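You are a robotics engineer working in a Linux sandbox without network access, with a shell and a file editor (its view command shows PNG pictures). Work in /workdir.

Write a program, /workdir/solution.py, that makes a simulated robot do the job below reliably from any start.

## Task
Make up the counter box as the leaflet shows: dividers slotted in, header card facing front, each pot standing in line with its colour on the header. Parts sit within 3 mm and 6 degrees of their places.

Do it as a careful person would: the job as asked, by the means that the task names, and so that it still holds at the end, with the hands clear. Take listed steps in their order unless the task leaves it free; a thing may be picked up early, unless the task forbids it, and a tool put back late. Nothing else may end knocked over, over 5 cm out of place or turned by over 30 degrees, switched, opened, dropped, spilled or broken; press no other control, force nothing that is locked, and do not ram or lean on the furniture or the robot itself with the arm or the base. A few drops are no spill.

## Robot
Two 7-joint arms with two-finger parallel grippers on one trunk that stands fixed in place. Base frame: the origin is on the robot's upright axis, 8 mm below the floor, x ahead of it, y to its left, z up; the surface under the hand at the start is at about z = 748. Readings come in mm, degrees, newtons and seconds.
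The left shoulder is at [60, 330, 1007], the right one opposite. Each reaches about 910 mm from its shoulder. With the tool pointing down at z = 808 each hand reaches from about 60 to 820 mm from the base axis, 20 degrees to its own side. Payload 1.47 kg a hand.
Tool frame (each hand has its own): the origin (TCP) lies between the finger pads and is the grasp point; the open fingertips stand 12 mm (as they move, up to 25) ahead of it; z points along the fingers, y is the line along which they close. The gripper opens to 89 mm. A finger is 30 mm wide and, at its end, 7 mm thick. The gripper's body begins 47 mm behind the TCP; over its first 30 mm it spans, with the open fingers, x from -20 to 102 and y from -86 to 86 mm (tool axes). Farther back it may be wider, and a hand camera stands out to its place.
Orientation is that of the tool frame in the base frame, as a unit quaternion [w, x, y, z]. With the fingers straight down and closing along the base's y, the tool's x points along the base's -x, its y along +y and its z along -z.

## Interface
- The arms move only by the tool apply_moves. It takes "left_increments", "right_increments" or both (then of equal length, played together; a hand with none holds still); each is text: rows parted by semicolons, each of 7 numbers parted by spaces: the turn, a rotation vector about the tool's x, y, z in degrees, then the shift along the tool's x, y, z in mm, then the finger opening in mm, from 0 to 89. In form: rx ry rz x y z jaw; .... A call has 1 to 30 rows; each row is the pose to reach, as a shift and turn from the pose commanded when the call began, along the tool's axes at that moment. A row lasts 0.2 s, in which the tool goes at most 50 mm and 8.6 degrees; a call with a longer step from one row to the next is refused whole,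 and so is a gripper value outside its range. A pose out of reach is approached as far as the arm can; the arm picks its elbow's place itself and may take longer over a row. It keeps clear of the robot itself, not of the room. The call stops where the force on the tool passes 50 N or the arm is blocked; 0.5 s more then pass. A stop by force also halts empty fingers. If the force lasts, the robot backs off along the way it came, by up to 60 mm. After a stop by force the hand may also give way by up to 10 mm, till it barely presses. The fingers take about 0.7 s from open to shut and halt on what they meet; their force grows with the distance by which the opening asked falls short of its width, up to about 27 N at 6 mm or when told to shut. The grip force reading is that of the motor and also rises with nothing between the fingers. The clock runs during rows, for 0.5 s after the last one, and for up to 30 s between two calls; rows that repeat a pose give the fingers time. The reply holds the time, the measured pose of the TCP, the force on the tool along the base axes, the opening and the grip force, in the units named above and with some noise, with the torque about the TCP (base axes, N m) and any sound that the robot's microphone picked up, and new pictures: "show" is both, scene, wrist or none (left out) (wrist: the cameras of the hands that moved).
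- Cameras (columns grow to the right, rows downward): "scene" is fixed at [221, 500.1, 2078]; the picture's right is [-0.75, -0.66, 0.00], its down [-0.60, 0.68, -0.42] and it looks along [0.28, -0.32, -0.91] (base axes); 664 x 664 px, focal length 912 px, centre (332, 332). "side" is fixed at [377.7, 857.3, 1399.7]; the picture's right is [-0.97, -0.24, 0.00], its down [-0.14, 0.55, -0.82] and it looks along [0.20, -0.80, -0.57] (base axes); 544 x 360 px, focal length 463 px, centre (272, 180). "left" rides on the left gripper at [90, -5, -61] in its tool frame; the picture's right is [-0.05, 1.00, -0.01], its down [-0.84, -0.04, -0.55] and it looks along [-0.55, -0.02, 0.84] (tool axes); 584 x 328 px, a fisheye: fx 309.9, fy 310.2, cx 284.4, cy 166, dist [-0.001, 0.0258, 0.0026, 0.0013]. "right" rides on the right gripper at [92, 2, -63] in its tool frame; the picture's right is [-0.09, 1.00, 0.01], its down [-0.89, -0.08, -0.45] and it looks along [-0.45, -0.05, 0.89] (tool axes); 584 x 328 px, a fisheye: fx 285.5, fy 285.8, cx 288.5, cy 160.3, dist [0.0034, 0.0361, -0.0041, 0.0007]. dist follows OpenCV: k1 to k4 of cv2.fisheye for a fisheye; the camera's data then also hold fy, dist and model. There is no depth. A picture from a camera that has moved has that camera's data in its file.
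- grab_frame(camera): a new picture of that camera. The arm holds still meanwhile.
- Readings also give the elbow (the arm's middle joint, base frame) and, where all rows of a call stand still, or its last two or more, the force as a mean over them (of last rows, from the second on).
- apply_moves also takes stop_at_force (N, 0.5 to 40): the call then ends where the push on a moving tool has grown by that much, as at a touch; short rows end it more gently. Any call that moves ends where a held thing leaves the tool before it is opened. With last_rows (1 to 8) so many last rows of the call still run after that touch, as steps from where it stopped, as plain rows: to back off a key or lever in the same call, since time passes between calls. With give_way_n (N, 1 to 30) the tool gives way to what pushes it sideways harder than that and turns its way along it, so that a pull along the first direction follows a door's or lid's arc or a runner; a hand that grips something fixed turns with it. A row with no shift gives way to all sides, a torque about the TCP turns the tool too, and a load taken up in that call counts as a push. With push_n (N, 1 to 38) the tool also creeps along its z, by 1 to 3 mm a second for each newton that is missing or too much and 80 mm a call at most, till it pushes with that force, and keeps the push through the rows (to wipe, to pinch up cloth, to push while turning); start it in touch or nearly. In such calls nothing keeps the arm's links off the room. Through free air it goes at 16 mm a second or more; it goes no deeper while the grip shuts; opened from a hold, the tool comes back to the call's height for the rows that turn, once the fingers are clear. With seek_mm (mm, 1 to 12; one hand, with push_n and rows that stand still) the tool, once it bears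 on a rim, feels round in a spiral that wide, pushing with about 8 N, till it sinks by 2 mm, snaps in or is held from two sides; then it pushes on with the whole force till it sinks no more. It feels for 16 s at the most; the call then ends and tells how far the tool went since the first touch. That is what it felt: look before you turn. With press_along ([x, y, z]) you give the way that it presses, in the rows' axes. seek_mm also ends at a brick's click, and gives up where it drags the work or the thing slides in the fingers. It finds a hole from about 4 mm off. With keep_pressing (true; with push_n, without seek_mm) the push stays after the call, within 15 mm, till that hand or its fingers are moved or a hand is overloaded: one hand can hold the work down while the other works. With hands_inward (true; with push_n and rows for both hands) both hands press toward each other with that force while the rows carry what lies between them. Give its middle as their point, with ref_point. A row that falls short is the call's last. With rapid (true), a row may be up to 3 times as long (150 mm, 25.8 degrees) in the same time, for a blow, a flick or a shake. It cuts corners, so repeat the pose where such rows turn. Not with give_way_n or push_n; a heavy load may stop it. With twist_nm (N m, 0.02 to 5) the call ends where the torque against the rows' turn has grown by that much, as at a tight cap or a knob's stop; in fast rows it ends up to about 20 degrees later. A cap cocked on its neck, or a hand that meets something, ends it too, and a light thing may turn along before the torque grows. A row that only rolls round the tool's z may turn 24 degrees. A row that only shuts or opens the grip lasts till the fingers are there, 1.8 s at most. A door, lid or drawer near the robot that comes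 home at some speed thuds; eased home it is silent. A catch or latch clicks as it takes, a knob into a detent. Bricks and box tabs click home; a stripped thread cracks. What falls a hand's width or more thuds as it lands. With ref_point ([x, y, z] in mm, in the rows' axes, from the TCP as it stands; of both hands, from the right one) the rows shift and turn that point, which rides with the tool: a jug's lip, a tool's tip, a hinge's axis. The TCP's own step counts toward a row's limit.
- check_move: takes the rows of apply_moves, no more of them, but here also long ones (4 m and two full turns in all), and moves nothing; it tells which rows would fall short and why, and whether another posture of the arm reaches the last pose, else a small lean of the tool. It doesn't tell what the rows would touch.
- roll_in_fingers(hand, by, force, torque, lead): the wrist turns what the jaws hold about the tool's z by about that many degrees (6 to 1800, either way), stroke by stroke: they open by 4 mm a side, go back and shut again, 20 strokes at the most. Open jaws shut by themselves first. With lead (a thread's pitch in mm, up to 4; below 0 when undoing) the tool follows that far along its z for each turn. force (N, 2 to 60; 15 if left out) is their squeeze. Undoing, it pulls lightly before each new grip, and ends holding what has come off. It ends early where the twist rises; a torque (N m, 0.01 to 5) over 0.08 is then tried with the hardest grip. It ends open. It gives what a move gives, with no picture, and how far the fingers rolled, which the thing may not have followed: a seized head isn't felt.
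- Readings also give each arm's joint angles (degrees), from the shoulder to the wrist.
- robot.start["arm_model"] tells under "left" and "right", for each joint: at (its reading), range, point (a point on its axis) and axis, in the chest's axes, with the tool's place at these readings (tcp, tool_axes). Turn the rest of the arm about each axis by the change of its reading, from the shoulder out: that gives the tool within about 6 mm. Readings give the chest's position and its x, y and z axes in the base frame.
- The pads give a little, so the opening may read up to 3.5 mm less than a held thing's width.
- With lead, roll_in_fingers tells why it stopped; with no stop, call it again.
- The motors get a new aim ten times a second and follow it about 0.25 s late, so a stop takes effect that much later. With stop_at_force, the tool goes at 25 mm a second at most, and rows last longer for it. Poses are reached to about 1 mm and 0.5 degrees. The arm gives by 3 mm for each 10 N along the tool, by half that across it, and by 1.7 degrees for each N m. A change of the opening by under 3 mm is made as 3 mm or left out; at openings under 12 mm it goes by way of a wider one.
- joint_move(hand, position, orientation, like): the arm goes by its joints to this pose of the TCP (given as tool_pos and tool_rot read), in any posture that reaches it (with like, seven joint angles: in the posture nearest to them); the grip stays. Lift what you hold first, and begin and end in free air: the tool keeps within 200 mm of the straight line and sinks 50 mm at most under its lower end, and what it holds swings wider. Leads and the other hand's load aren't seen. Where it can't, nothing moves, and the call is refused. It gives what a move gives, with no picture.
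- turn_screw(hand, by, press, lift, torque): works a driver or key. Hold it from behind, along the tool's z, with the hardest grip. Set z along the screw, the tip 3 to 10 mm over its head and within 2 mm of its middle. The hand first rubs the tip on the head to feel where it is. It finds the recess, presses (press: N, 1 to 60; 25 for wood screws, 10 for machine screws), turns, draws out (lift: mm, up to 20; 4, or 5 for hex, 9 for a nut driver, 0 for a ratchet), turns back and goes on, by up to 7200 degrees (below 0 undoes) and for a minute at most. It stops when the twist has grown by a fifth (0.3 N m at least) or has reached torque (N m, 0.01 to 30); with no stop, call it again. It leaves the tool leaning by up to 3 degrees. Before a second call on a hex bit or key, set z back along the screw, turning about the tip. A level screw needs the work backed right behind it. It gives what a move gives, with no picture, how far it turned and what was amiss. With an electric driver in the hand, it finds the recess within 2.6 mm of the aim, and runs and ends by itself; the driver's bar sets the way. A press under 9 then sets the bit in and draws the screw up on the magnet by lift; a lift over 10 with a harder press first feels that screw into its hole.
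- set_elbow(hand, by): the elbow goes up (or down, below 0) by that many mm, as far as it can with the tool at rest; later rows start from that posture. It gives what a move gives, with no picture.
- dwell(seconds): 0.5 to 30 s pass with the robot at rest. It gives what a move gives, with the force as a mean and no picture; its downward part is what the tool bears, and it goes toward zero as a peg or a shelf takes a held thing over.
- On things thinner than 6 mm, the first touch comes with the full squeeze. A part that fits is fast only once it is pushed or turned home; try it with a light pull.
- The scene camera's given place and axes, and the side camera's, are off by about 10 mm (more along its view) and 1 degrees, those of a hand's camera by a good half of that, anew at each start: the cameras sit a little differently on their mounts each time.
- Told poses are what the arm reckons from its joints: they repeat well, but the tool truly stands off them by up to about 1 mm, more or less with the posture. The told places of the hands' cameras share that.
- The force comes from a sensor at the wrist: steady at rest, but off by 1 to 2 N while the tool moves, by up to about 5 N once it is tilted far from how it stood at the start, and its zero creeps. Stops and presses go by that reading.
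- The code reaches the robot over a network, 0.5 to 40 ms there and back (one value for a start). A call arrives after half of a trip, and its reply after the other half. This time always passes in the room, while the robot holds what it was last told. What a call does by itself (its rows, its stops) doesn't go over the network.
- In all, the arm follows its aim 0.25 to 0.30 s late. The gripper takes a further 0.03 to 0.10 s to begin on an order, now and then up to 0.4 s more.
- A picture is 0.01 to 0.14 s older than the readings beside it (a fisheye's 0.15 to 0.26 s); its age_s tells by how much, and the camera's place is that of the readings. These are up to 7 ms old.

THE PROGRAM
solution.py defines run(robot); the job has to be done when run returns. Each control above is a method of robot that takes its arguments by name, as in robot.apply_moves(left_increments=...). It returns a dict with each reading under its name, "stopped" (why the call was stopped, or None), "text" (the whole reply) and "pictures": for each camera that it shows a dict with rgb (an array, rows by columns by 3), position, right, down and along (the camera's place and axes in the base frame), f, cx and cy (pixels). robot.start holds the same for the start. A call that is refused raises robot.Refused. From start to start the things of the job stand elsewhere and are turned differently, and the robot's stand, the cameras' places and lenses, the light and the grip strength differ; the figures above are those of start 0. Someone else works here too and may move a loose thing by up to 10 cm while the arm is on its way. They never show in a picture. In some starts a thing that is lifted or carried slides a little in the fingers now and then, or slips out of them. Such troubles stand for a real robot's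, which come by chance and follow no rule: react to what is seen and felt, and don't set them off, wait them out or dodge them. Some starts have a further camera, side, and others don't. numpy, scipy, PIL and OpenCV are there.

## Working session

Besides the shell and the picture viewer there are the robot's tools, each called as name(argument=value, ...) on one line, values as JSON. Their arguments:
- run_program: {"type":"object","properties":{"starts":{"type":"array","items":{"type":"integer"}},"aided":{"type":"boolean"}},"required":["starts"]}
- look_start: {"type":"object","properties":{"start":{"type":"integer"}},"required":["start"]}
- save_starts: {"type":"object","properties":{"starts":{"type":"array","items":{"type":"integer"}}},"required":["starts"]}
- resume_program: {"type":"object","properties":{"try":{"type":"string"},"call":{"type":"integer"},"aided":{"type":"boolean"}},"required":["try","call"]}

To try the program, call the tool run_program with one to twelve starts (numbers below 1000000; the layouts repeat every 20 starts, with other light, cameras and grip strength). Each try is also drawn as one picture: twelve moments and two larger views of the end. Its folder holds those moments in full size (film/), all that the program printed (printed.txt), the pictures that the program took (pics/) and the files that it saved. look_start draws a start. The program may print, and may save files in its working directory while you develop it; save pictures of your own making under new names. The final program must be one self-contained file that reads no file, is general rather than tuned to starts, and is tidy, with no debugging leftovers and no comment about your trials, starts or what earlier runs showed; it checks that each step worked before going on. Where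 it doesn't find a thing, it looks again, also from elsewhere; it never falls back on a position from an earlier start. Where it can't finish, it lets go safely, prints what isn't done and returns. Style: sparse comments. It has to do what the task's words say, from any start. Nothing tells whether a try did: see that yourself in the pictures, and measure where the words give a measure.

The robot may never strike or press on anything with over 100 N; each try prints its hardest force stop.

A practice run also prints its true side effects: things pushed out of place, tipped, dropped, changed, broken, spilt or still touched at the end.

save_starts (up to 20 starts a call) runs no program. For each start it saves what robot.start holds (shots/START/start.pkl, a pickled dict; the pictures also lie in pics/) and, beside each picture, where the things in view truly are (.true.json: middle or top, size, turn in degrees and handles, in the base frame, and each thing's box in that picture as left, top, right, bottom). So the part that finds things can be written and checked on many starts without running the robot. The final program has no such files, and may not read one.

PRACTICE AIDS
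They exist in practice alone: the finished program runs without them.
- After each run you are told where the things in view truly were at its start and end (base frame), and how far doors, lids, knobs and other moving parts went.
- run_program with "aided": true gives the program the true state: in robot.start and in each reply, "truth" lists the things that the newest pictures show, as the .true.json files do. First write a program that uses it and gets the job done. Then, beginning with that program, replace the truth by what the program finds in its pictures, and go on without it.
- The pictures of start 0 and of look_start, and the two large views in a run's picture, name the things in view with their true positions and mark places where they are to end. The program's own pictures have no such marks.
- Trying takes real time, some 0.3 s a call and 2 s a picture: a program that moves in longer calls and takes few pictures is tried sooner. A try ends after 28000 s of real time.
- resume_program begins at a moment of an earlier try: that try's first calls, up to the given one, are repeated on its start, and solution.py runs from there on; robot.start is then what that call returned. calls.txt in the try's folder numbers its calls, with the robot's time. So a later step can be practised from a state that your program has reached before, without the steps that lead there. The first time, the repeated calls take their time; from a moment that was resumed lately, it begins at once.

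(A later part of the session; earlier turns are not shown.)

```bash
cd /workdir && cat src/p7_plan.py src/p2b_shapes.py
```

```text
# ---------------------------------------------------------------- grips

POT_JAW, POT_LOOSE, POT_WIDE = 50, 44, 58
HOVER, POKE_GAP = 50.0, 8.0
EASY_GRIP, WRISTS_APART = 6.5, 200.0
HALF_IN = 26.0            # a card this far above its seat stands by itself


def tipped(point, angle):
    """A turn about the x axis through `point`."""
    return Pose(point) @ Pose(R=turn(angle * EX)) @ Pose(-np.asarray(point, float))


def cheapest(options, extra):
    """The best of (cost, choice) options; `extra` tells the costs that are slow to work out."""
    best = (np.inf, None)
    for cost, choice in sorted(options, key=lambda option: option[0]):
        if cost >= best[0]:
            break
        best = min(best, (cost + extra(choice), choice), key=lambda option: option[0])
    return best


@dataclass
class CardGrip:
    """How to take a card. One that stands far off is hooked by its top and tipped forward with its rack."""
    arm: Arm
    kind: Kind
    tool: Pose
    flip: Pose
    tip: float = 0.0
    hook: float = 0.0

    @property
    def jaw(self):
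        return 28 if self.hook else 20

    def poses(self, card):
        """Ready, round the card, gripping it, and with the card drawn out."""
        towards = np.sign(card.inv()(self.arm.shoulder)[1])
        round_it = card @ tipped(self.kind.height * EZ, -towards * self.hook)
        round_it = round_it.nudged(towards * self.hook / 5 * EY)
        held = card @ tipped((0, towards * self.kind.rack[1], -RACK_FLOOR), -towards * self.tip)
        return [pose @ self.tool for pose in (round_it.nudged(45 * EZ), round_it, held, held.nudged(24 * EZ))]


def pinch_tool(x, depth, side, lean):
    """Fingers on the faces of a card whose edge is the x axis; their lower corner is `depth` below it."""
    R = tool_rot(side, lean)
    return Pose((x, 0, 15 * abs(np.sin(np.radians(lean))) - depth) - tip_depth(3) * R[:, 2], R)


def card_tool(kind, offset, side, lean):
    return pinch_tool(offset, kind.pinch, side, lean).shifted(kind.height * EZ)


def plan_card(bench, card, seat):
    """The easiest grip with which one arm both takes the card and puts it in its seat."""
    kind, options = card.kind, []
    offsets = (-23, -20) if kind is SHORT else range(-100, 101, 20)
    for arm, side, offset, lean, flip in itertools.product(bench.arms, (0, 180), offsets, range(0, 41, 5), kind.flips):
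        tool = card_tool(kind, offset * (-1 if side else 1), side, lean)
        seated = arm.box @ seat @ flip @ tool
        cost = (arm.strain(seated, seated.shifted((DEPTH + HOVER) * EZ))
                + abs(offset - 10 * (kind is not SHORT)) / 45 + abs(lean - 15) / 15)
        for tip in (0,) if kind is SHORT else (0, 12, 18, 24):
            for hook in range(tip, 49, 6) if tip else (0,):
                grip = CardGrip(arm, kind, tool, flip, tip, hook)
                strain = arm.strain(*grip.poses(card.pose)[1:]) if cost < np.inf else cost
                if strain < np.inf:
                    options.append((cost + strain + 2 * bool(tip) + tip / 20 + hook / 20, grip))
                    if arm.slack(grip.poses(card.pose)[1]) > 25:
                        break

    def crowding(grip):
        seated = bench.box.pose @ seat @ grip.flip @ grip.tool
        return max(bench.crowding(grip.poses(card.pose)[:3], grip.jaw, card), bench.crowding([seated], 14, card))

    best = cheapest(options, crowding)
    if best[1] is None:
        raise Trouble(f"no hand can get at the {kind.name}")
    g=best[1]; print('   plan',kind.name,g.arm.name,round(best[0],1),'off',g.tool(tip_depth(3)*EZ)[0].round(),'lean',np.degrees(np.arcsin(g.tool.R[0,2])).round(),'tip',g.tip,g.hook,[round(g.arm.slack(p)) for p in g.poses(card.pose)])  #DEV
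    return best[1]


def plan_seat(bench, arm, card, seat, tool, lift=0.0):
    """Cost and way round for bringing a card that is held like this to within `lift` of its seat."""
    def seated(box, way, height=lift):
        return (box @ way @ tool).shifted(height * EZ)

    if abs(tool.R[1, 1]) < 0.9 or tool.R[2, 2] > -0.6 or abs(tool(tip_depth(3) * EZ)[0]) > card.kind.length / 2 - 7:
        return np.inf, None
    ways = [seat @ flip for flip in card.kind.flips]
    return cheapest([(arm.strain(seated(arm.box, way), seated(arm.box, way, DEPTH + 10)), way) for way in ways],
                    lambda way: bench.crowding([seated(bench.box.pose, way)], 14, card))


@lru_cache(maxsize=None)
def loose_grips(kind):
    """Cost, tool, skew, opening and width of the grips on a card's faces and, for a divider, on its long edges."""
    grips, half, skews = [], kind.length / 2, range(-30, 31, 15)
    ends = [(2, Pose(kind.middle + s * half * EX, turn(s * 90 * EY)), kind.height / 2) for s in (-1, 1)]
    for cost, edge, reach in ((0, Pose(kind.height * EZ), half), (4, Pose(R=turn(180 * EY)), half), *ends):
        places = [-reach, *lattice((19 - reach, reach - 19), step=19)[:, 0], reach]
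        for x, depth, side, lean, skew in itertools.product(places, (19, 12), (0, 180), range(-30, 46, 15), skews):
            tool = edge @ tipped(-depth / 2 * EZ, skew) @ pinch_tool(x, depth, side, lean)
            doubt = abs(skew) / 12 + (19 - depth) / 5 + abs(lean - 10) / 40 + 4 * (abs(x) == reach)
            grips.append((cost + doubt, tool, skew, 16 + abs(skew) // 3, 3))
        for x, (skew, depth), side, lean, face in () if kind is not HEADER else itertools.product(
                places[1:-1], ((45, 14), (45, 9), (60, 10)), (0, 180), (-20, 0, 20), (-1, 1)):
            width = (3 + depth * np.sin(np.radians(skew))) / np.cos(np.radians(skew))
            tool = tipped(0 * EZ, face * skew) @ pinch_tool(x, depth, side, lean).shifted(face * (2 - width / 2) * EY)
            grips.append((cost + skew / 6 - depth / 4 + abs(lean) / 8, edge @ tool, skew, round(width) + 12, 3))
    for x, depth, side, lean, skew, face in () if kind is HEADER else itertools.product(
            lattice((10 - half, half - 10), step=15)[:, 0], (9, 4), (0, 180), (0, 10, 20, 30), skews, (-90, 90)):
        tool = Pose(kind.middle, turn((face + skew) * EX)) @ pinch_tool(x, depth + abs(skew) / 3, side, lean)
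        doubt = 3 + abs(skew) / 8 + (9 - depth) / 5 + lean / 12
        if not lean or abs(tool((-15, 0, tip_depth(kind.height)))[0]) < half - 8:
            grips += [(doubt + (50 - jaw) / 5, tool, skew, jaw, kind.height) for jaw in (50, 44)]
    return [(cost + abs(abs(tool(25 * EZ)[0]) - 30) / (kind.length / 5), tool, *rest) for cost, tool, *rest in grips]


def plan_pickup(bench, card, pose, missed=()):
    """Cost and grip for picking up a card that lies in this pose; the tips may come down on what it lies on."""
    grips = [grip for grip in loose_grips(card.kind) if pose.R[2] @ grip[1].R[:, 2] < -0.45]
    hands = [(pose @ tool).nudged(-(2 if width == 3 else 6) * EZ) for _, tool, _, _, width in grips]
    tips = [hand(np.vstack([corners(b) for b in finger_blocks(grip[3])[::4]])) for hand, grip in zip(hands, grips)]
    free = distances(np.reshape(tips, (-1, 16, 3)), bench.obstacles(card), 3).min(1) > 1
    options = [(grips[k][0] + arm.strain(hands[k], hands[k].nudged(-40 * EZ)), (arm, hands[k], *grips[k][1:]))
               for k in np.flatnonzero(free) for arm in bench.arms]

    def crowding(choice):
        hand, jaw = choice[1], choice[4]
        if bench.crowding([hand], jaw, card, spare=1) == np.inf:
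            return np.inf
        again = sum(max(choice[2].gap(tool)) < 14 for tool in missed)
        return 3 * again + bench.crowding([hand.nudged(-back * EZ) for back in (7, 22, 40)], jaw, card, spare=1)

    cost, choice = cheapest(options, crowding)
    return cost, choice and (choice[0], *choice[2:])


def plan_poke(bench, card, shift):
    """Cost, arm and pose of the shut fingers from which they push the card by `shift`."""
    way, middle = unit(shift), card.kind.middle
    edges = card.pose([0 * EZ, 2 * middle, *(middle + s * card.kind.length / 2 * EX for s in (-1, 1))])
    edge, points, options = edges[np.argmin(edges @ way)], card.pose(skin(card.blocks, 4)), []
    for arm, yaw, lean, aside in itertools.product(bench.arms, range(-120, 121, 15), (0, 15, 30), (0, -11, 11)):
        R = tool_rot(yaw, lean)
        tips = lattice((-15, 15), (-7, 7), [tip_depth(0)] * 2, step=30) @ R.T
        lowest = tips[tips[:, 2] < tips[:, 2].min() + 1].mean(0)
        place = edge + aside * np.cross(EZ, way) - (POKE_GAP + np.max((tips - lowest) @ way)) * way
        tool = Pose(np.r_[place[:2], max(bench.table(), edge[2] - 10)] - lowest, R)
        reach = block((-13, 13), (-5, 5), (0, tip_depth(0) - 1))
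        if clearance(points, [Thing("tips", tool.shifted(2 * POKE_GAP * way), [reach])], 1) < 0:
            options.append((arm.strain(tool, tool.shifted(shift)) + lean / 30 + abs(aside) / 8, (arm, tool, shift)))
    return cheapest(options, lambda choice: bench.crowding(
        [choice[1].shifted(t * shift + 4 * EZ) for t in (0, 0.5, 1)], 0, card, spare=1))


def plan_push(bench, card):
    """Arm, pose of the shut fingers, and a push after which the card can be picked up; None if there is none."""
    points, things = card.pose(skin(card.blocks, 8)), bench.obstacles(card)[1:]
    least, options = min(2.0, clearance(points, things)) - 3, []
    for way, far in itertools.product(circle(4) @ turn(card.pose.yaw * EZ).T, (20, 40, 60, 90)):
        if all(clearance(points + gone * way, things) > least for gone in range(10, far + 1, 10)):
            cost, choice = plan_poke(bench, card, far * way)
            options.append((cost + far / 25, choice))
    return cheapest(options, lambda choice: plan_pickup(bench, card, card.pose.shifted(choice[2]))[0])[1]


def slides(bench, card):
    """Cost and shifts of the ways along which a flat card can slide over the table."""
    points, things = card.pose(skin(card.blocks, 8)), bench.obstacles(card)[1:]
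    least, axes = min(2.0, clearance(points, things)) - 3, 7 * turn(card.pose.yaw * EZ).T[:2]
    queue, visited, ways = [(0.0, [(0, 0)])], set(), []
    while queue:
        cost, way = heapq.heappop(queue)
        if way[-1] in visited or len(way) > 22:
            continue
        visited.add(way[-1])
        (i, j), room = way[-1], clearance(points + way[-1] @ axes, things, 15)
        if room > least:
            if len(way) > 2 and i % 2 == j % 2 == 0:
                ways.append((cost + (15 - room) / 5, way @ axes))
            for di, dj in itertools.product((-1, 0, 1), repeat=2):
                heapq.heappush(queue, (cost + np.hypot(di, dj) * max(0.2, 0.7 - room / 4), way + [(i + di, j + dj)]))
    return sorted(ways, key=lambda way: way[0])[:60]


def plan_drag(bench, card):
    """Arm, pose of the shut fingers on a flat card, and shifts to where it is easy to pick up; or None."""
    tools = []
    for arm, along, turned, lean in itertools.product(bench.arms, (0, -20, 20), range(0, 360, 45), (0, 15, 30)):
        R = tool_rot(card.pose.yaw + turned, lean)
        tip = R @ (-15 * bool(lean), 0, tip_depth(0))
        tool = Pose(card.pose(card.kind.middle + along * EX) + 1.5 * EZ - tip, R)
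        cost = arm.strain(tool) + lean / 15 + abs(along) / 15
        if cost < np.inf:
            tools.append((cost + bench.crowding([tool], 0, card, spare=2), (arm, tool)))

    def fingers(way):
        def cost(choice):
            poses = [choice[1].shifted(shift) for shift in way]
            return choice[0].strain(*poses) + bench.crowding(poses, 0, card, spare=2)

        return cheapest(sorted(tools, key=lambda option: option[0])[:12], cost)[1]

    _, way = cheapest(slides(bench, card), lambda way:
                      plan_pickup(bench, card, card.pose.shifted(way[-1]))[0] - 3 if fingers(way) else np.inf)
    return None if way is None else (*fingers(way), way)


def in_air(arm, tool):
    """The cost of a pose between the two arms: the fingers had best point down or inwards."""
    z = tool.R[:, 2]
    return np.inf if z[2] > 0.15 else arm.strain(tool) + 1.5 * (1 + z[2]) + 6 * max(0.0, arm.side * z[1] + 0.2)


def wrists_apart(arm, tool, other_tool):
    apart = tool(-WRIST_BACK * EZ) - other_tool(-WRIST_BACK * EZ)
    return arm.side * apart[1] > 120 and np.linalg.norm(apart) > WRISTS_APART


def closeness(held, width, tools):
    """The cost of putting a second hand on a card with each of the tools, beside the hand at `held`."""
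    points = np.array([[tool.shifted(up * EZ)(hand_points(24)) for up in (0, 35)] for tool in tools])
    room = distances(points, [Thing("hand", held, BODY + finger_blocks(width))], 35).min((1, 2))
    apart = np.linalg.norm([tool(-WRIST_BACK * EZ) - held(-WRIST_BACK * EZ) for tool in tools], axis=1)
    lever = np.abs([tool(tip_depth(3) * EZ)[0] for tool in tools])
    return np.where((room > 6) & (apart > WRISTS_APART), (35 - room) / 8 + lever / 60, np.inf)


@lru_cache(maxsize=None)
def edge_grips(kind):
    """The tools for a card's top edge, and the cost of passing the card from each to each."""
    offsets = (-42, -32, -23, 23, 32, 42) if kind is SHORT else np.linspace(-112, 112, 9)
    tools = [card_tool(kind, *grip) for grip in itertools.product(offsets, (0, 180), range(-30, 31, 15))]
    return tools, np.array([closeness(tool, 3, tools) for tool in tools])


def top_grips(bench, giver, seat):
    """Cost and tool of the grips that are open to the other hand, with the passes that must follow."""
    card, (tools, passing) = giver.load, edge_grips(giver.load.kind)
    costs = np.array([[min(plan_seat(bench, arm, card, seat, tool, lift)[0] + lift / 9 for lift in (0, HALF_IN))
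                       for tool in tools] for arm in (bench.other(giver), giver)])
    for _ in range(3):
        costs = np.minimum(costs, 5 + (passing + costs[::-1, None]).min(-1))
    costs = costs[0] + closeness(giver.hold.inv(), giver.gap, tools)
    return [(cost, tool) for cost, tool in zip(costs, tools) if cost < np.inf]


def plan_taking(taker, giving, pose, grips):
    """Cost and tool for taking over a card at `pose` from the hand at `giving`."""
    def strain(tool):
        return in_air(taker, pose @ tool) if wrists_apart(taker, pose @ tool, giving) else np.inf

    return cheapest(grips, strain)


def plan_show(bench, giver, grips):
    """Where the giver holds its card up to the other hand, for a look and for one of these grips."""
    spot, tool, options = np.array([480, 0, bench.table() + 190]), giver.hold.inv(), []
    for yaw, roll, pitch in itertools.product(range(0, 360, 30), range(-90, 91, 30), range(-60, 61, 30)):
        pose = Pose(spot, turn(yaw * EZ) @ turn(roll * EX) @ turn(pitch * EY)).nudged(-giver.load.kind.middle)
        low = pose(corners(giver.load.kind.block))[:, 2].min()
        pose = pose.shifted(max(0.0, bench.table() + 110 - low) * EZ)
        options.append((in_air(giver, pose @ tool) + 1.5 * abs(pose.R[0, 1]) + abs(pitch) / 60, pose))
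    taker = bench.other(giver)
    _, pose = cheapest(options, lambda pose: plan_taking(taker, pose @ tool, pose, grips)[0] if grips else 0)
    if pose is None:
        raise Trouble(f"the {giver.load.name} cannot be passed to the other hand")
    print('   show plan',giver.name,'z',(pose@tool).R[:,2],'yaw',round(tool_yaw((pose@tool).R)),'card up',pose.R[:,2],len(grips))  #DEV
    return pose @ tool


def pot_tool(lean):
    """The fingers stay on the lid, above the walls of a cell."""
    R = tool_rot(0, lean)
    depth = 14 - 15 * np.sin(np.radians(lean))
    return Pose((POT_HEIGHT - depth) * EZ - tip_depth(2 * POT_RADIUS) * R[:, 2], R)


def best_turn(bench, arm, pot, place, tool, jaw):
    """Cost and pose of the best way round to have the hand on a pot that stands at `place`."""
    def crowding(pose):
        over_rim = clearance((pose @ tool)(hand_points(jaw)), [bench.box], 5)
        eye = (pose @ tool)(arm.lens.p - 35 * EZ)
        unseen = hidden_from(eye, pose(15 * circle(6) + POT_HEIGHT * EZ), bench.obstacles(pot))
        cost = bench.crowding([pose @ tool], jaw, pot, bench.box)
        if cost == np.inf and jaw == POT_LOOSE:
            cost = 10 + 8 * bench.crowding([pose @ tool], jaw, pot, bench.box, spare=3)
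        return cost + (np.inf if over_rim < 0 else (5 - over_rim) / 4) + 5 * unseen.mean()

    poses = [flat_pose(*place, bench.box.pose.yaw + yaw) for yaw in range(-135, 136, 15)]
    return cheapest([(arm.strain(pose @ tool, (pose @ tool).shifted(65 * EZ)) + abs(pose.yaw) / 200, pose)
                     for pose in poses], crowding)


def plan_pot(bench, arm, pot, place, jaw):
    """Cost and grip for taking a standing pot and setting it down at `place` with this arm."""
    def both_ends(tool):
        taking = best_turn(bench, arm, pot, pot.pose.p, tool, jaw)[0]
        return taking if taking == np.inf else taking + best_turn(bench, arm, pot, place, tool, POT_LOOSE)[0]

    return cheapest([(abs(lean - 9) / 12, pot_tool(lean)) for lean in range(5, 31, 5)], both_ends)


def plan_rest(bench, arm, pot, tool):
    """Cost and pose for setting a pot on the table: standing if the grip allows, else with its lid to the robot."""
    slant = np.degrees(np.arctan2(tool.R[2, 0], -tool.R[2, 2]))
    leans, options = [(0, slant)] if abs(slant) < 64 else [], []
    if abs(slant) > 40:
        leans.append((6, np.clip(slant - 90 * np.sign(slant), -35, 50)))
    for (cost, lean), yaw, spot in itertools.product(leans, range(-120, 121, 30), bench.bare_spots(pot, 55)):
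        R = tool_rot(yaw, lean) @ tool.R.T
        upright = abs(R[2, 2])
        middle = spot + (POT_HEIGHT / 2 * upright + POT_RADIUS * np.sqrt(max(0, 1 - upright ** 2))) * EZ
        pose = Pose(middle - POT_HEIGHT / 2 * R[:, 2], R)
        cost += bool(cost) * (abs(heading(-R[:, 2])) / 40 + 8 * upright)
        options.append((cost + abs(spot[1]) / 250 + np.linalg.norm(spot - pot.pose.p) / 400, pose))
    return cheapest(options, lambda pose: arm.strain(pose @ tool) + bench.crowding([pose @ tool], POT_WIDE, pot)
                    if arm.strain(pose @ tool) < np.inf else np.inf)


def plan_rescue(bench, pot):
    """Arm, grip and opening for picking up a pot in whatever pose; None if there is no way."""
    options, rests = [], {}
    for arm, spin, slant in itertools.product(bench.arms, range(0, 360, 15), range(-165, 166, 15)):
        R = tool_rot(spin, slant)
        down = -(pot.pose.R @ R)[2, 2]
        strain = arm.strain(pot.pose @ Pose(35 * EZ - 19 * R[:, 2], R)) if down > 0.55 else np.inf
        for along, depth, jaw in itertools.product((8, 18, 30, 42, 51), (9, 5, 1), (POT_WIDE, POT_LOOSE + 2)):
            if strain < np.inf:
                cost = (strain + 2 * (1 - down) + abs(along - 33) / 15 + (9 - depth) / 4 + (POT_WIDE - jaw) / 8
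                        + 6 * (abs(slant) > 64))
                options.append((cost, (arm, Pose(along * EZ + (depth - tip_depth(37)) * R[:, 2], R), jaw, slant)))

    def extra(choice):
        arm, tool, jaw, slant = choice
        poses = [(pot.pose @ tool).nudged(-back * EZ) for back in (0, 20, 45)]
        cost = bench.crowding(poses[:1], jaw, pot, spare=1.5)
        if cost == np.inf or bench.crowding(poses[1:], jaw, pot, spare=1.5) + arm.strain(*poses) == np.inf:
            return np.inf
        if (arm, slant) not in rests:
            rests[arm, slant] = plan_rest(bench, arm, pot, tool)[0] - 6 * (abs(slant) > 64)
        return cost + rests[arm, slant]

    cost, choice = cheapest(options, extra)
    if choice: print('   rescue plan',pot.name,pot.pose(29*EZ).round(),'axis',pot.pose.R[:,2],choice[0].name,round(cost,1),'slant',choice[3],'jaw',choice[2],'tips',choice[1](24*EZ).round(),'z',(pot.pose@choice[1]).R[:,2],'rest',round(rests[choice[0],choice[3]],1))  #DEV
    return choice and choice[:3]


# ---------------------------------------------------------------- shapes

# Box frame: middle of the liner's rim, x to the back, y to the left.
RIM, DEPTH, PITCH, ROW = 48.3, 41.7, 53.0, 26.5
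LINER_IN, LINER_OUT = np.array([51.4, 130.6]), np.array([55.7, 134.9])
CHANNEL = 60.0
POT_RADIUS, POT_HEIGHT = 19.0, 58.0
RACK_HEIGHT, RACK_FLOOR = 18.0, 6.0
PATCH_WIDTH, PATCH_LOW, PATCH_HIGH = 47.0, 56.0, 87.0
HUES = {"red": 2.0, "gold": 41.0, "green": 140.0, "blue": 222.0, "purple": 278.0}


@dataclass(frozen=True)
class Kind:
    """A card. Its frame lies in the middle of its lower edge, x along it, z up."""
    name: str
    length: float
    height: float
    rack: tuple
    slots: tuple = (0.0,)
    notches: tuple = ()
    notched: tuple = (0.0, 0.0)

    @property
    def pinch(self):
        return 18.0 if self is SHORT else 21.0

    @property
    def flips(self):
        """The ways round in which it may sit."""
        return [Pose()] if self is HEADER else [Pose(), flat_pose(0, 0, 0, 180)]

    @property
    def middle(self):
        return self.height / 2 * EZ

    @property
    def block(self):
        return block((-self.length / 2, self.length / 2), (-1.5, 1.5), (0, self.height))


LONG = Kind("long divider", 269.0, 38.0, (80.0, 22.0), notches=(-79.5, -26.5, 26.5, 79.5), notched=(19.0, 38.0))
SHORT = Kind("short divider", 110.0, 38.0, (45.0, 76.0), (-54.0, -18.0, 18.0, 54.0), (0.0,), (0.0, 19.0))
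HEADER = Kind("header card", 268.0, 125.0, (80.0, 22.0))


def block(x, y, z):
    return np.sort(np.array([x, y, z], float).T, axis=0)


def rack_block(kind):
    return block((-kind.rack[0], kind.rack[0]), (-kind.rack[1], kind.rack[1]),
                 (-RACK_FLOOR, RACK_HEIGHT - RACK_FLOOR))


def rack_bars(kind):
    """The rack as the bars between its slots."""
    cuts = [-kind.rack[1], *(slot + side for slot in kind.slots for side in (-2, 2)), kind.rack[1]]
    return [block(rack_block(kind)[:, 0], y, rack_block(kind)[:, 2]) for y in zip(cuts[::2], cuts[1::2])]


def lattice(*ranges, step):
    axes = [np.linspace(lo, hi, int(np.ceil((hi - lo) / step)) + 1) for lo, hi in ranges]
    return np.stack(np.meshgrid(*axes, indexing="ij"), -1).reshape(-1, len(ranges))


def corners(b):
    return np.array(list(itertools.product(*b.T)))


def block_distance(b, points):
    d = np.maximum(b[0] - points, points - b[1])
    return np.linalg.norm(np.maximum(d, 0), axis=-1) + np.minimum(d.max(-1), 0)


def finger_blocks(jaw):
    tip, half = tip_depth(jaw), jaw / 2
    return [block(x, (s * y0, s * y1), z) for s in (-1, 1) for x, y0, y1, z in (
        ((-15, 15), half, half + 7, (tip - 10, tip)),
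        ((-15, 15), half, half + 13, (tip - 44, tip - 10)),
        ((-15, 15), half, half + 28, (tip - 60, tip - 44)),
        ((-8, 8), half, half + 47, (tip - 90, tip - 60)))]


POT = [block((-a, a), (-b, b), (0, POT_HEIGHT)) for a, b in ((19, 8), (15, 15), (8, 19))]
BOX = [block((-60, 66), (-139, 139), (-RIM, -DEPTH)),
       block((-60, -LINER_IN[0]), (-139, 139), (-RIM, 0)), block((LINER_IN[0], 66), (-139, 139), (-RIM, 0)),
       block((-60, 66), (-139, -LINER_IN[1]), (-RIM, 0)), block((-60, 66), (LINER_IN[1], 139), (-RIM, 0))]
PLATE = [block(x, (s * 139, s * y), (-RIM, height - RIM)) for s in (-1, 1)
         for x, y, height in (((-65, 72), 160, 3), ((-38, 44), 156, 5.5), ((-42, 47), 145, 12))]
LINER_SEAMS = [block((-x, x), (-y, y), (z - 1, z)) for (x, y), z in ((LINER_OUT, 0), (LINER_IN, -DEPTH))]
BODY = [block((-38, 38), (-57, 57), (-160, -47)), block((-63, -38), (-23, 23), (-121, -81)),
        block((68, 112), (-22, 22), (-100, -52)), block((38, 68), (-10, 10), (-130, -90)),
        block((-50, 50), (-50, 50), (-270, -160))]


def skin(blocks, step):
    """Points on the surfaces of the blocks."""
    filled = [(b, lattice(*b.T, step=step)) for b in blocks]
    return np.vstack([points[block_distance(b, points) > -1e-6] for b, points in filled])


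@lru_cache(maxsize=None)
def hand_points(jaw):
    return np.vstack([skin(finger_blocks(jaw), 7.5), skin(BODY, 16)])


@dataclass(eq=False)
class Thing:
    """A rigid thing: blocks in the frame `pose`."""
    name: str
    pose: Pose
    blocks: list
    kind: object = None


def distances(points, things, enough=25.0):
    """From each point to the nearest of the things, up to `enough`."""
    least = np.full(np.shape(points)[:-1], float(enough))
    for thing in things:
        local, bounds = thing.pose.inv()(points), np.vstack(thing.blocks)
        near = np.all((local > bounds.min(0) - enough) & (local < bounds.max(0) + enough), axis=-1)
        if near.any():
            least[near] = np.min([least[near], *(block_distance(b, local[near]) for b in thing.blocks)], axis=0)
    return least


def clearance(points, things, enough=25.0):
    return distances(points, things, enough).min()


def blocked(eye, points, blocks):
    """Whether the line of sight to each point passes through one of the blocks."""
    hit = np.zeros(len(points), bool)
    d = points - eye
    d = np.where(np.abs(d) < 1e-6, 1e-6, d)
    for b in blocks:
        t = np.sort(((b + [[0.1], [-0.1]] - eye)[:, None] / d), axis=0)
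        hit |= (t[0].max(1) < np.minimum(t[1].min(1), 1.0)) & (t[1].min(1) > 0)
    return hit


def segment(a, b, step):
    """Rows of point and direction along an edge."""
    a, b = np.array(a, float), np.array(b, float)
    count = max(1, round(np.linalg.norm(b - a) / step))
    points = a + np.outer((np.arange(count) + 0.5) / count, b - a)
    return np.hstack([points, np.tile(unit(b - a), (count, 1))])


def block_edges(b, step):
    return np.vstack([segment(p, q, step) for p, q in itertools.combinations(corners(b), 2)
                      if np.count_nonzero(p != q) == 1 and np.abs(p - q).max() > 4])
```

```bash
cd /workdir && cat lg.py; cat devrun.py; cat tmp/wrap_plain.py; cat exp.py; cat ed.py; cat build.py; cat rep.sh
```

```text
from st import *
import time,types
class FR:
    def __init__(s,d): s.start=d
def load_log(run):
    L=pickle.load(open(f'/workdir/runs/{run}/log.pkl','rb')); meta=L[-1]; rb=FR(meta['start'])
    arms={h:Arm(rb,h) for h in('left','right')}
    V=[]
    for p in L[:-1]:
        if p['cam'] in arms:
            a=arms[p['cam']]; pp,R,g=p['arms'][a.name]; q=Rotation.from_matrix(R).as_quat()
            a.reply={f'{a.name}_tool_pos':pp,f'{a.name}_tool_rot':[q[3],*q[:3]],f'{a.name}_finger_gap':g}
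            v=View(p,a)
        else: v=View(p)
        v.tag=p['tag']; v.cam=p['cam']; v.log=p; V.append(v)
    return V,arms,meta
def draw(v,pts,scale=2,col=(255,0,255),im=None,uv=False):
    if im is None: im=cv2.resize(v.rgb[...,::-1].astype(np.uint8),None,fx=scale,fy=scale,interpolation=cv2.INTER_CUBIC)
    for u in (pts if uv else v.project(pts)):
        if np.abs(u).max()<2000: cv2.circle(im,tuple(np.rint(((u+.5)*scale-.5)*16).astype(int)),14,col,-1,cv2.LINE_AA,4)
    return im
def crop(v,pts,pts2=None,size=440):
    uv=v.project(pts); c=(uv.min(0)+uv.max(0))/2; sc=int(np.clip(size/(np.ptp(uv,axis=0).max()+25),1,6)); im=draw(v,pts,sc)
    if pts2 is not None: draw(v,pts2,sc,(0,255,0),im)
    return cv2.getRectSubPix(im,(size,size*2//3),tuple(c*sc))
def sheet(ims,n=2,name='tmp/a.png'):
    h=max(i.shape[0] for i in ims); w=max(i.shape[1] for i in ims)
    ims=[np.pad(i,((0,h-i.shape[0]),(0,w-i.shape[1]),(0,0))) for i in ims]; ims+=[ims[0]*0]*(-len(ims)%n)
    cv2.imwrite('/workdir/'+name,np.vstack([np.hstack(ims[i:i+n]) for i in range(0,len(ims),n)]))

KINDS={k.name:k for k in(LONG,SHORT,HEADER)}
class Log:
    def __init__(s,run):
        s.L=pickle.load(open((glob.glob(f'/workdir/runs/{run}/log.pkl') or glob.glob(f'/workdir/runs/{run}*/log.pkl'))[0],'rb')); s.start=s.L[-1]['start']
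    def __len__(s): return len(s.L)-1
    def bench(s,i):
        p=dict(s.L[i]); p['rgb']=cv2.imdecode(p['rgb'],1); b=Bench(FR(s.start))
        for a in b.arms:
            pp,R,g=p['arms'][a.name]; q=Rotation.from_matrix(R).as_quat()
            a.reply={f'{a.name}_tool_pos':pp,f'{a.name}_tool_rot':[q[3],*q[:3]],f'{a.name}_finger_gap':g}
            if a.name in p['hold']: a.hold=Pose(*p['hold'][a.name])
            later=[q for q in s.L[i:-1] if q['cam']==a.name and q['box']] or [q for q in s.L[:-1] if q['cam']==a.name and q['box']]
            a.board=.37
            if later: a.mount=later[0]['mount']; a.box=b.box.pose=Pose(*later[0]['box'])
            if a.name==p['cam']: arm=a
        for n,pp,R in p['things']:
            if n in KINDS: b.things.append(Thing(n,Pose(pp,R),[KINDS[n].block],KINDS[n]))
            elif n=='rack':
                k=[HEADER,SHORT,LONG][sum(t.name=='rack' for t in b.things)]; b.things.append(Thing(n,Pose(pp,R),rack_bars(k)))
            elif 'pot' in n: b.things.append(Thing(n,Pose(pp,R),POT,n.split()[0]))
        v=View(p,arm); v.tag=p['tag']; v.truth=p['truth']
        return b,v
    def view(s,i): return s.bench(i)[1]
    def img(s,i,scale=1.5):
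        v=s.view(i); im=draw(v,np.zeros((0,3)),scale); cv2.putText(im,f'{i} {v.tag} {v.arm.name}',(3,14),0,.5,(0,255,255)); return im
if __name__=='__main__':
    L=Log(sys.argv[1]); ids=[int(i) for i in sys.argv[2:]]; sheet([L.img(i,1.4 if len(ids)<7 else 1) for i in ids],2 if len(ids)<7 else 3)
import sys,traceback,contextlib,zlib
sys.path.insert(0,'/workdir')
import exp
from exp import *
def say(a,tag=''):
    r=a.reply; print(tag,a.name[0],'t',r['clock'],'F',a.read('wrist_force'),'gap',a.gap,'slack %.0f'%a.slack(a.pose),[int(j) for j in a.read('joint angles')],(r['stopped'] or '')[:70])
exp.say=say
class Spy:
    """counts calls, reports stops and sounds"""
    def __init__(s,robot): s._r=robot; s.n=0; s.start=robot.start; s.Refused=robot.Refused; s.truth=None
    def __getattr__(s,k):
        f=getattr(s._r,k)
        def g(**kw):
            s.n+=1; r=f(**kw); s.truth=r.get('truth') or s.truth
            st=r.get('stopped') or ''
            odd={k:v for k,v in r.items() if not k.startswith(('left_','right_','chest','stopped')) and k not in('stops so far','taken','text','clock','truth','pictures','arm_model','every row is in reach') and 'allow a turn' not in k}
            if (st and 'as much as was asked' not in st) or odd: print('   ## call',s.n,k,r.get('clock'),st[:160],str(odd)[:240])
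            return r
        return g
SEEN=[]
def watch(b,T):
    """prints true changes: held things against the believed hold, and things that stand somewhere new"""
    for t in T:
        c=np.array(t['centre']); held=False
        for a in b.arms:
            if a.load and a.load.name.split()[0]==t['name'].split()[0]:
                h=POT_HEIGHT if a.load.blocks is POT else a.load.kind.height
                P=a.pose@a.hold; d=P.inv()(c)-h/2*EZ
                if np.linalg.norm(d)<17:
                    held=True
                    if np.linalg.norm(d)>2.6 or t['tilt']>1: print('   TRUE hold',t['name'],d.round(1),'tilt',t['tilt'])
        if held: continue
        same=[u for u in SEEN if u['name']==t['name']]
        if not any(np.linalg.norm(c-u['centre'])<2.5 and abs(u['tilt']-t['tilt'])<2 for u in same):
            l=b.box.pose.inv()(c)
            if b.arms[1].box and len(same)>=(4 if 'short' in t['name'] else 2 if 'pot' in t['name'] else 1) and (np.any(np.abs(l[:2])>(66,135)) or t['tilt']>2 or t['foot_top_z'][0]>b.table()+10):
                print('   TRUE new',t['name'],c,'yaw',t['yaw'],'tilt',t['tilt'],t['foot_top_z'],'in box',l.round())
            SEEN.append(t)
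def score(robot):
    T={}
    for cam in('scene',):
        for t in robot.grab_frame(camera=cam).get('truth') or []: T[t['name'],tuple(t['centre'])]=t
    T=list(T.values()); S=[t for t in T if 'short' in t['name']]; Lg=[t for t in T if 'long' in t['name']]
    if not Lg: return ''
    from score import judge
    return judge(T)
def look(self,arm):
    r=self.robot.grab_frame(camera=arm.name); p=dict(r['pictures'][arm.name]); fr=sys._getframe(1)
    tag=fr.f_code.co_name; tag=fr.f_back.f_code.co_name if tag=='view_from' else tag
    q=dict(p); q['rgb']=cv2.imencode('.png',p['rgb'])[1]
    q.update(tag=tag,cam=arm.name,call=self.robot.n,truth=r.get('truth'),arms={a.name:(a.pose.p,a.pose.R,a.gap) for a in self.arms},mount=arm.mount.copy(),box=arm.box and (arm.box.p,arm.box.R),
      things=[(t.name,t.pose.p,t.pose.R) for t in self.things],hold={a.name:(a.hold.p,a.hold.R) for a in self.arms if a.load},joints=arm.read('joint angles'))
    print('   pic',len(LOG),tag,arm.name[0],'call',self.robot.n,'t',arm.reply['clock'],[int(j) for j in q['joints']]); LOG.append(q)
    if r.get('truth'): watch(self,r['truth'])
    return View(p,arm)
Bench.look=look
def dev(robot,main):
    with open('out.txt','w',buffering=1) as f:
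      with contextlib.redirect_stdout(f):
        try: main(Spy(robot)); end='END ok'
        except BaseException as e: traceback.print_exc(file=f); end='END '+repr(e)[:200]
        end+=' '+score(robot); print(end)
    print(end)
    LOG.append(dict(tag='meta',cam='',start=dict(robot.start))); save()
import sys
sys.path.insert(0,'/workdir')
def run(robot):
    import devrun
    devrun.dev(robot,devrun.exp.run)
import sys,pickle,glob
sys.path.insert(0,'/workdir')
for f in sorted(glob.glob('/workdir/src/p*.py')):
    exec(compile(open(f).read(),f,'exec'),globals())
np.set_printoptions(precision=2,suppress=True,linewidth=200)
LOG=[]
def say(a,tag=''):
    r=a.reply; p=a.pose
    extra={k:v for k,v in r.items() if not k.startswith(('left_','right_','chest')) and k not in('text','clock','stopped','truth','pictures','arm_model') and 'allow a turn' not in k and not k.startswith('stopped')}
    print(tag,a.name[0],r['clock'],p.p,'err',p.p-a.aim.p,'F',a.read('wrist_force'),'T',a.read('torque'),'gap',a.gap,a.read('finger_force'),'slack %.0f'%a.slack(p),[int(j) for j in a.read('joint angles')],(r['stopped'] or '')[:90],extra or '')
def snap(robot,cam,tag='',arms=()):
    r=robot.grab_frame(camera=cam); p=dict(r['pictures'][cam]); p.update(tag=tag,cam=cam,truth=r.get('truth'),arms={a.name:(a.pose.p,a.pose.R,a.gap) for a in arms}); LOG.append(p); return p
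def truth(robot,name,cam='side'):
    t=snap(robot,cam,name)['truth']
    print('   TRUTH',name,[([int(c) for c in x['centre']],x['yaw'],x['tilt'],x['foot_top_z']) for x in t if name in x['name']])
def save(): pickle.dump(LOG,open('log.pkl','wb'))
def sub(f,a,b):
    p='/workdir/src/'+f+'.py'; s=open(p).read(); assert s.count(a)==1,(f,s.count(a),a); open(p,'w').write(s.replace(a,b))
def between(f,a,b,new):
    p='/workdir/src/'+f+'.py'; s=open(p).read(); i=s.index(a); j=s.index(b,i+1) if b else len(s); open(p,'w').write(s[:i]+new+s[j:])
import glob,sys
t=''.join(l for f in sorted(glob.glob('/workdir/src/p*.py')) for l in open(f) if not l.rstrip().endswith('#DEV'))
out=sys.argv[1] if len(sys.argv)>1 else '/workdir/solution.py'
open(out,'w').write(t); compile(t,out,'exec'); print(out,t.count('\n'),'lines; long:',sum(len(l)>120 for l in t.split('\n')))
#!/bin/bash
for d in runs/$1_start*; do echo "== $d  inserts: $(grep inserted $d/out.txt | awk '{printf "%s ",$3}')"; grep "TRUE\|##\|tight\|refus\|TROUBLE\|TEST\|Error\|rescue\|press" $d/out.txt | grep -v "[0-9]  {.stops so far" | uniq | cut -c1-${2:-120} | sed 's/^ *//;s/; the commanded.*//;s/stopped in //;s/ bolt pot//;s/apply_moves //'; done
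```

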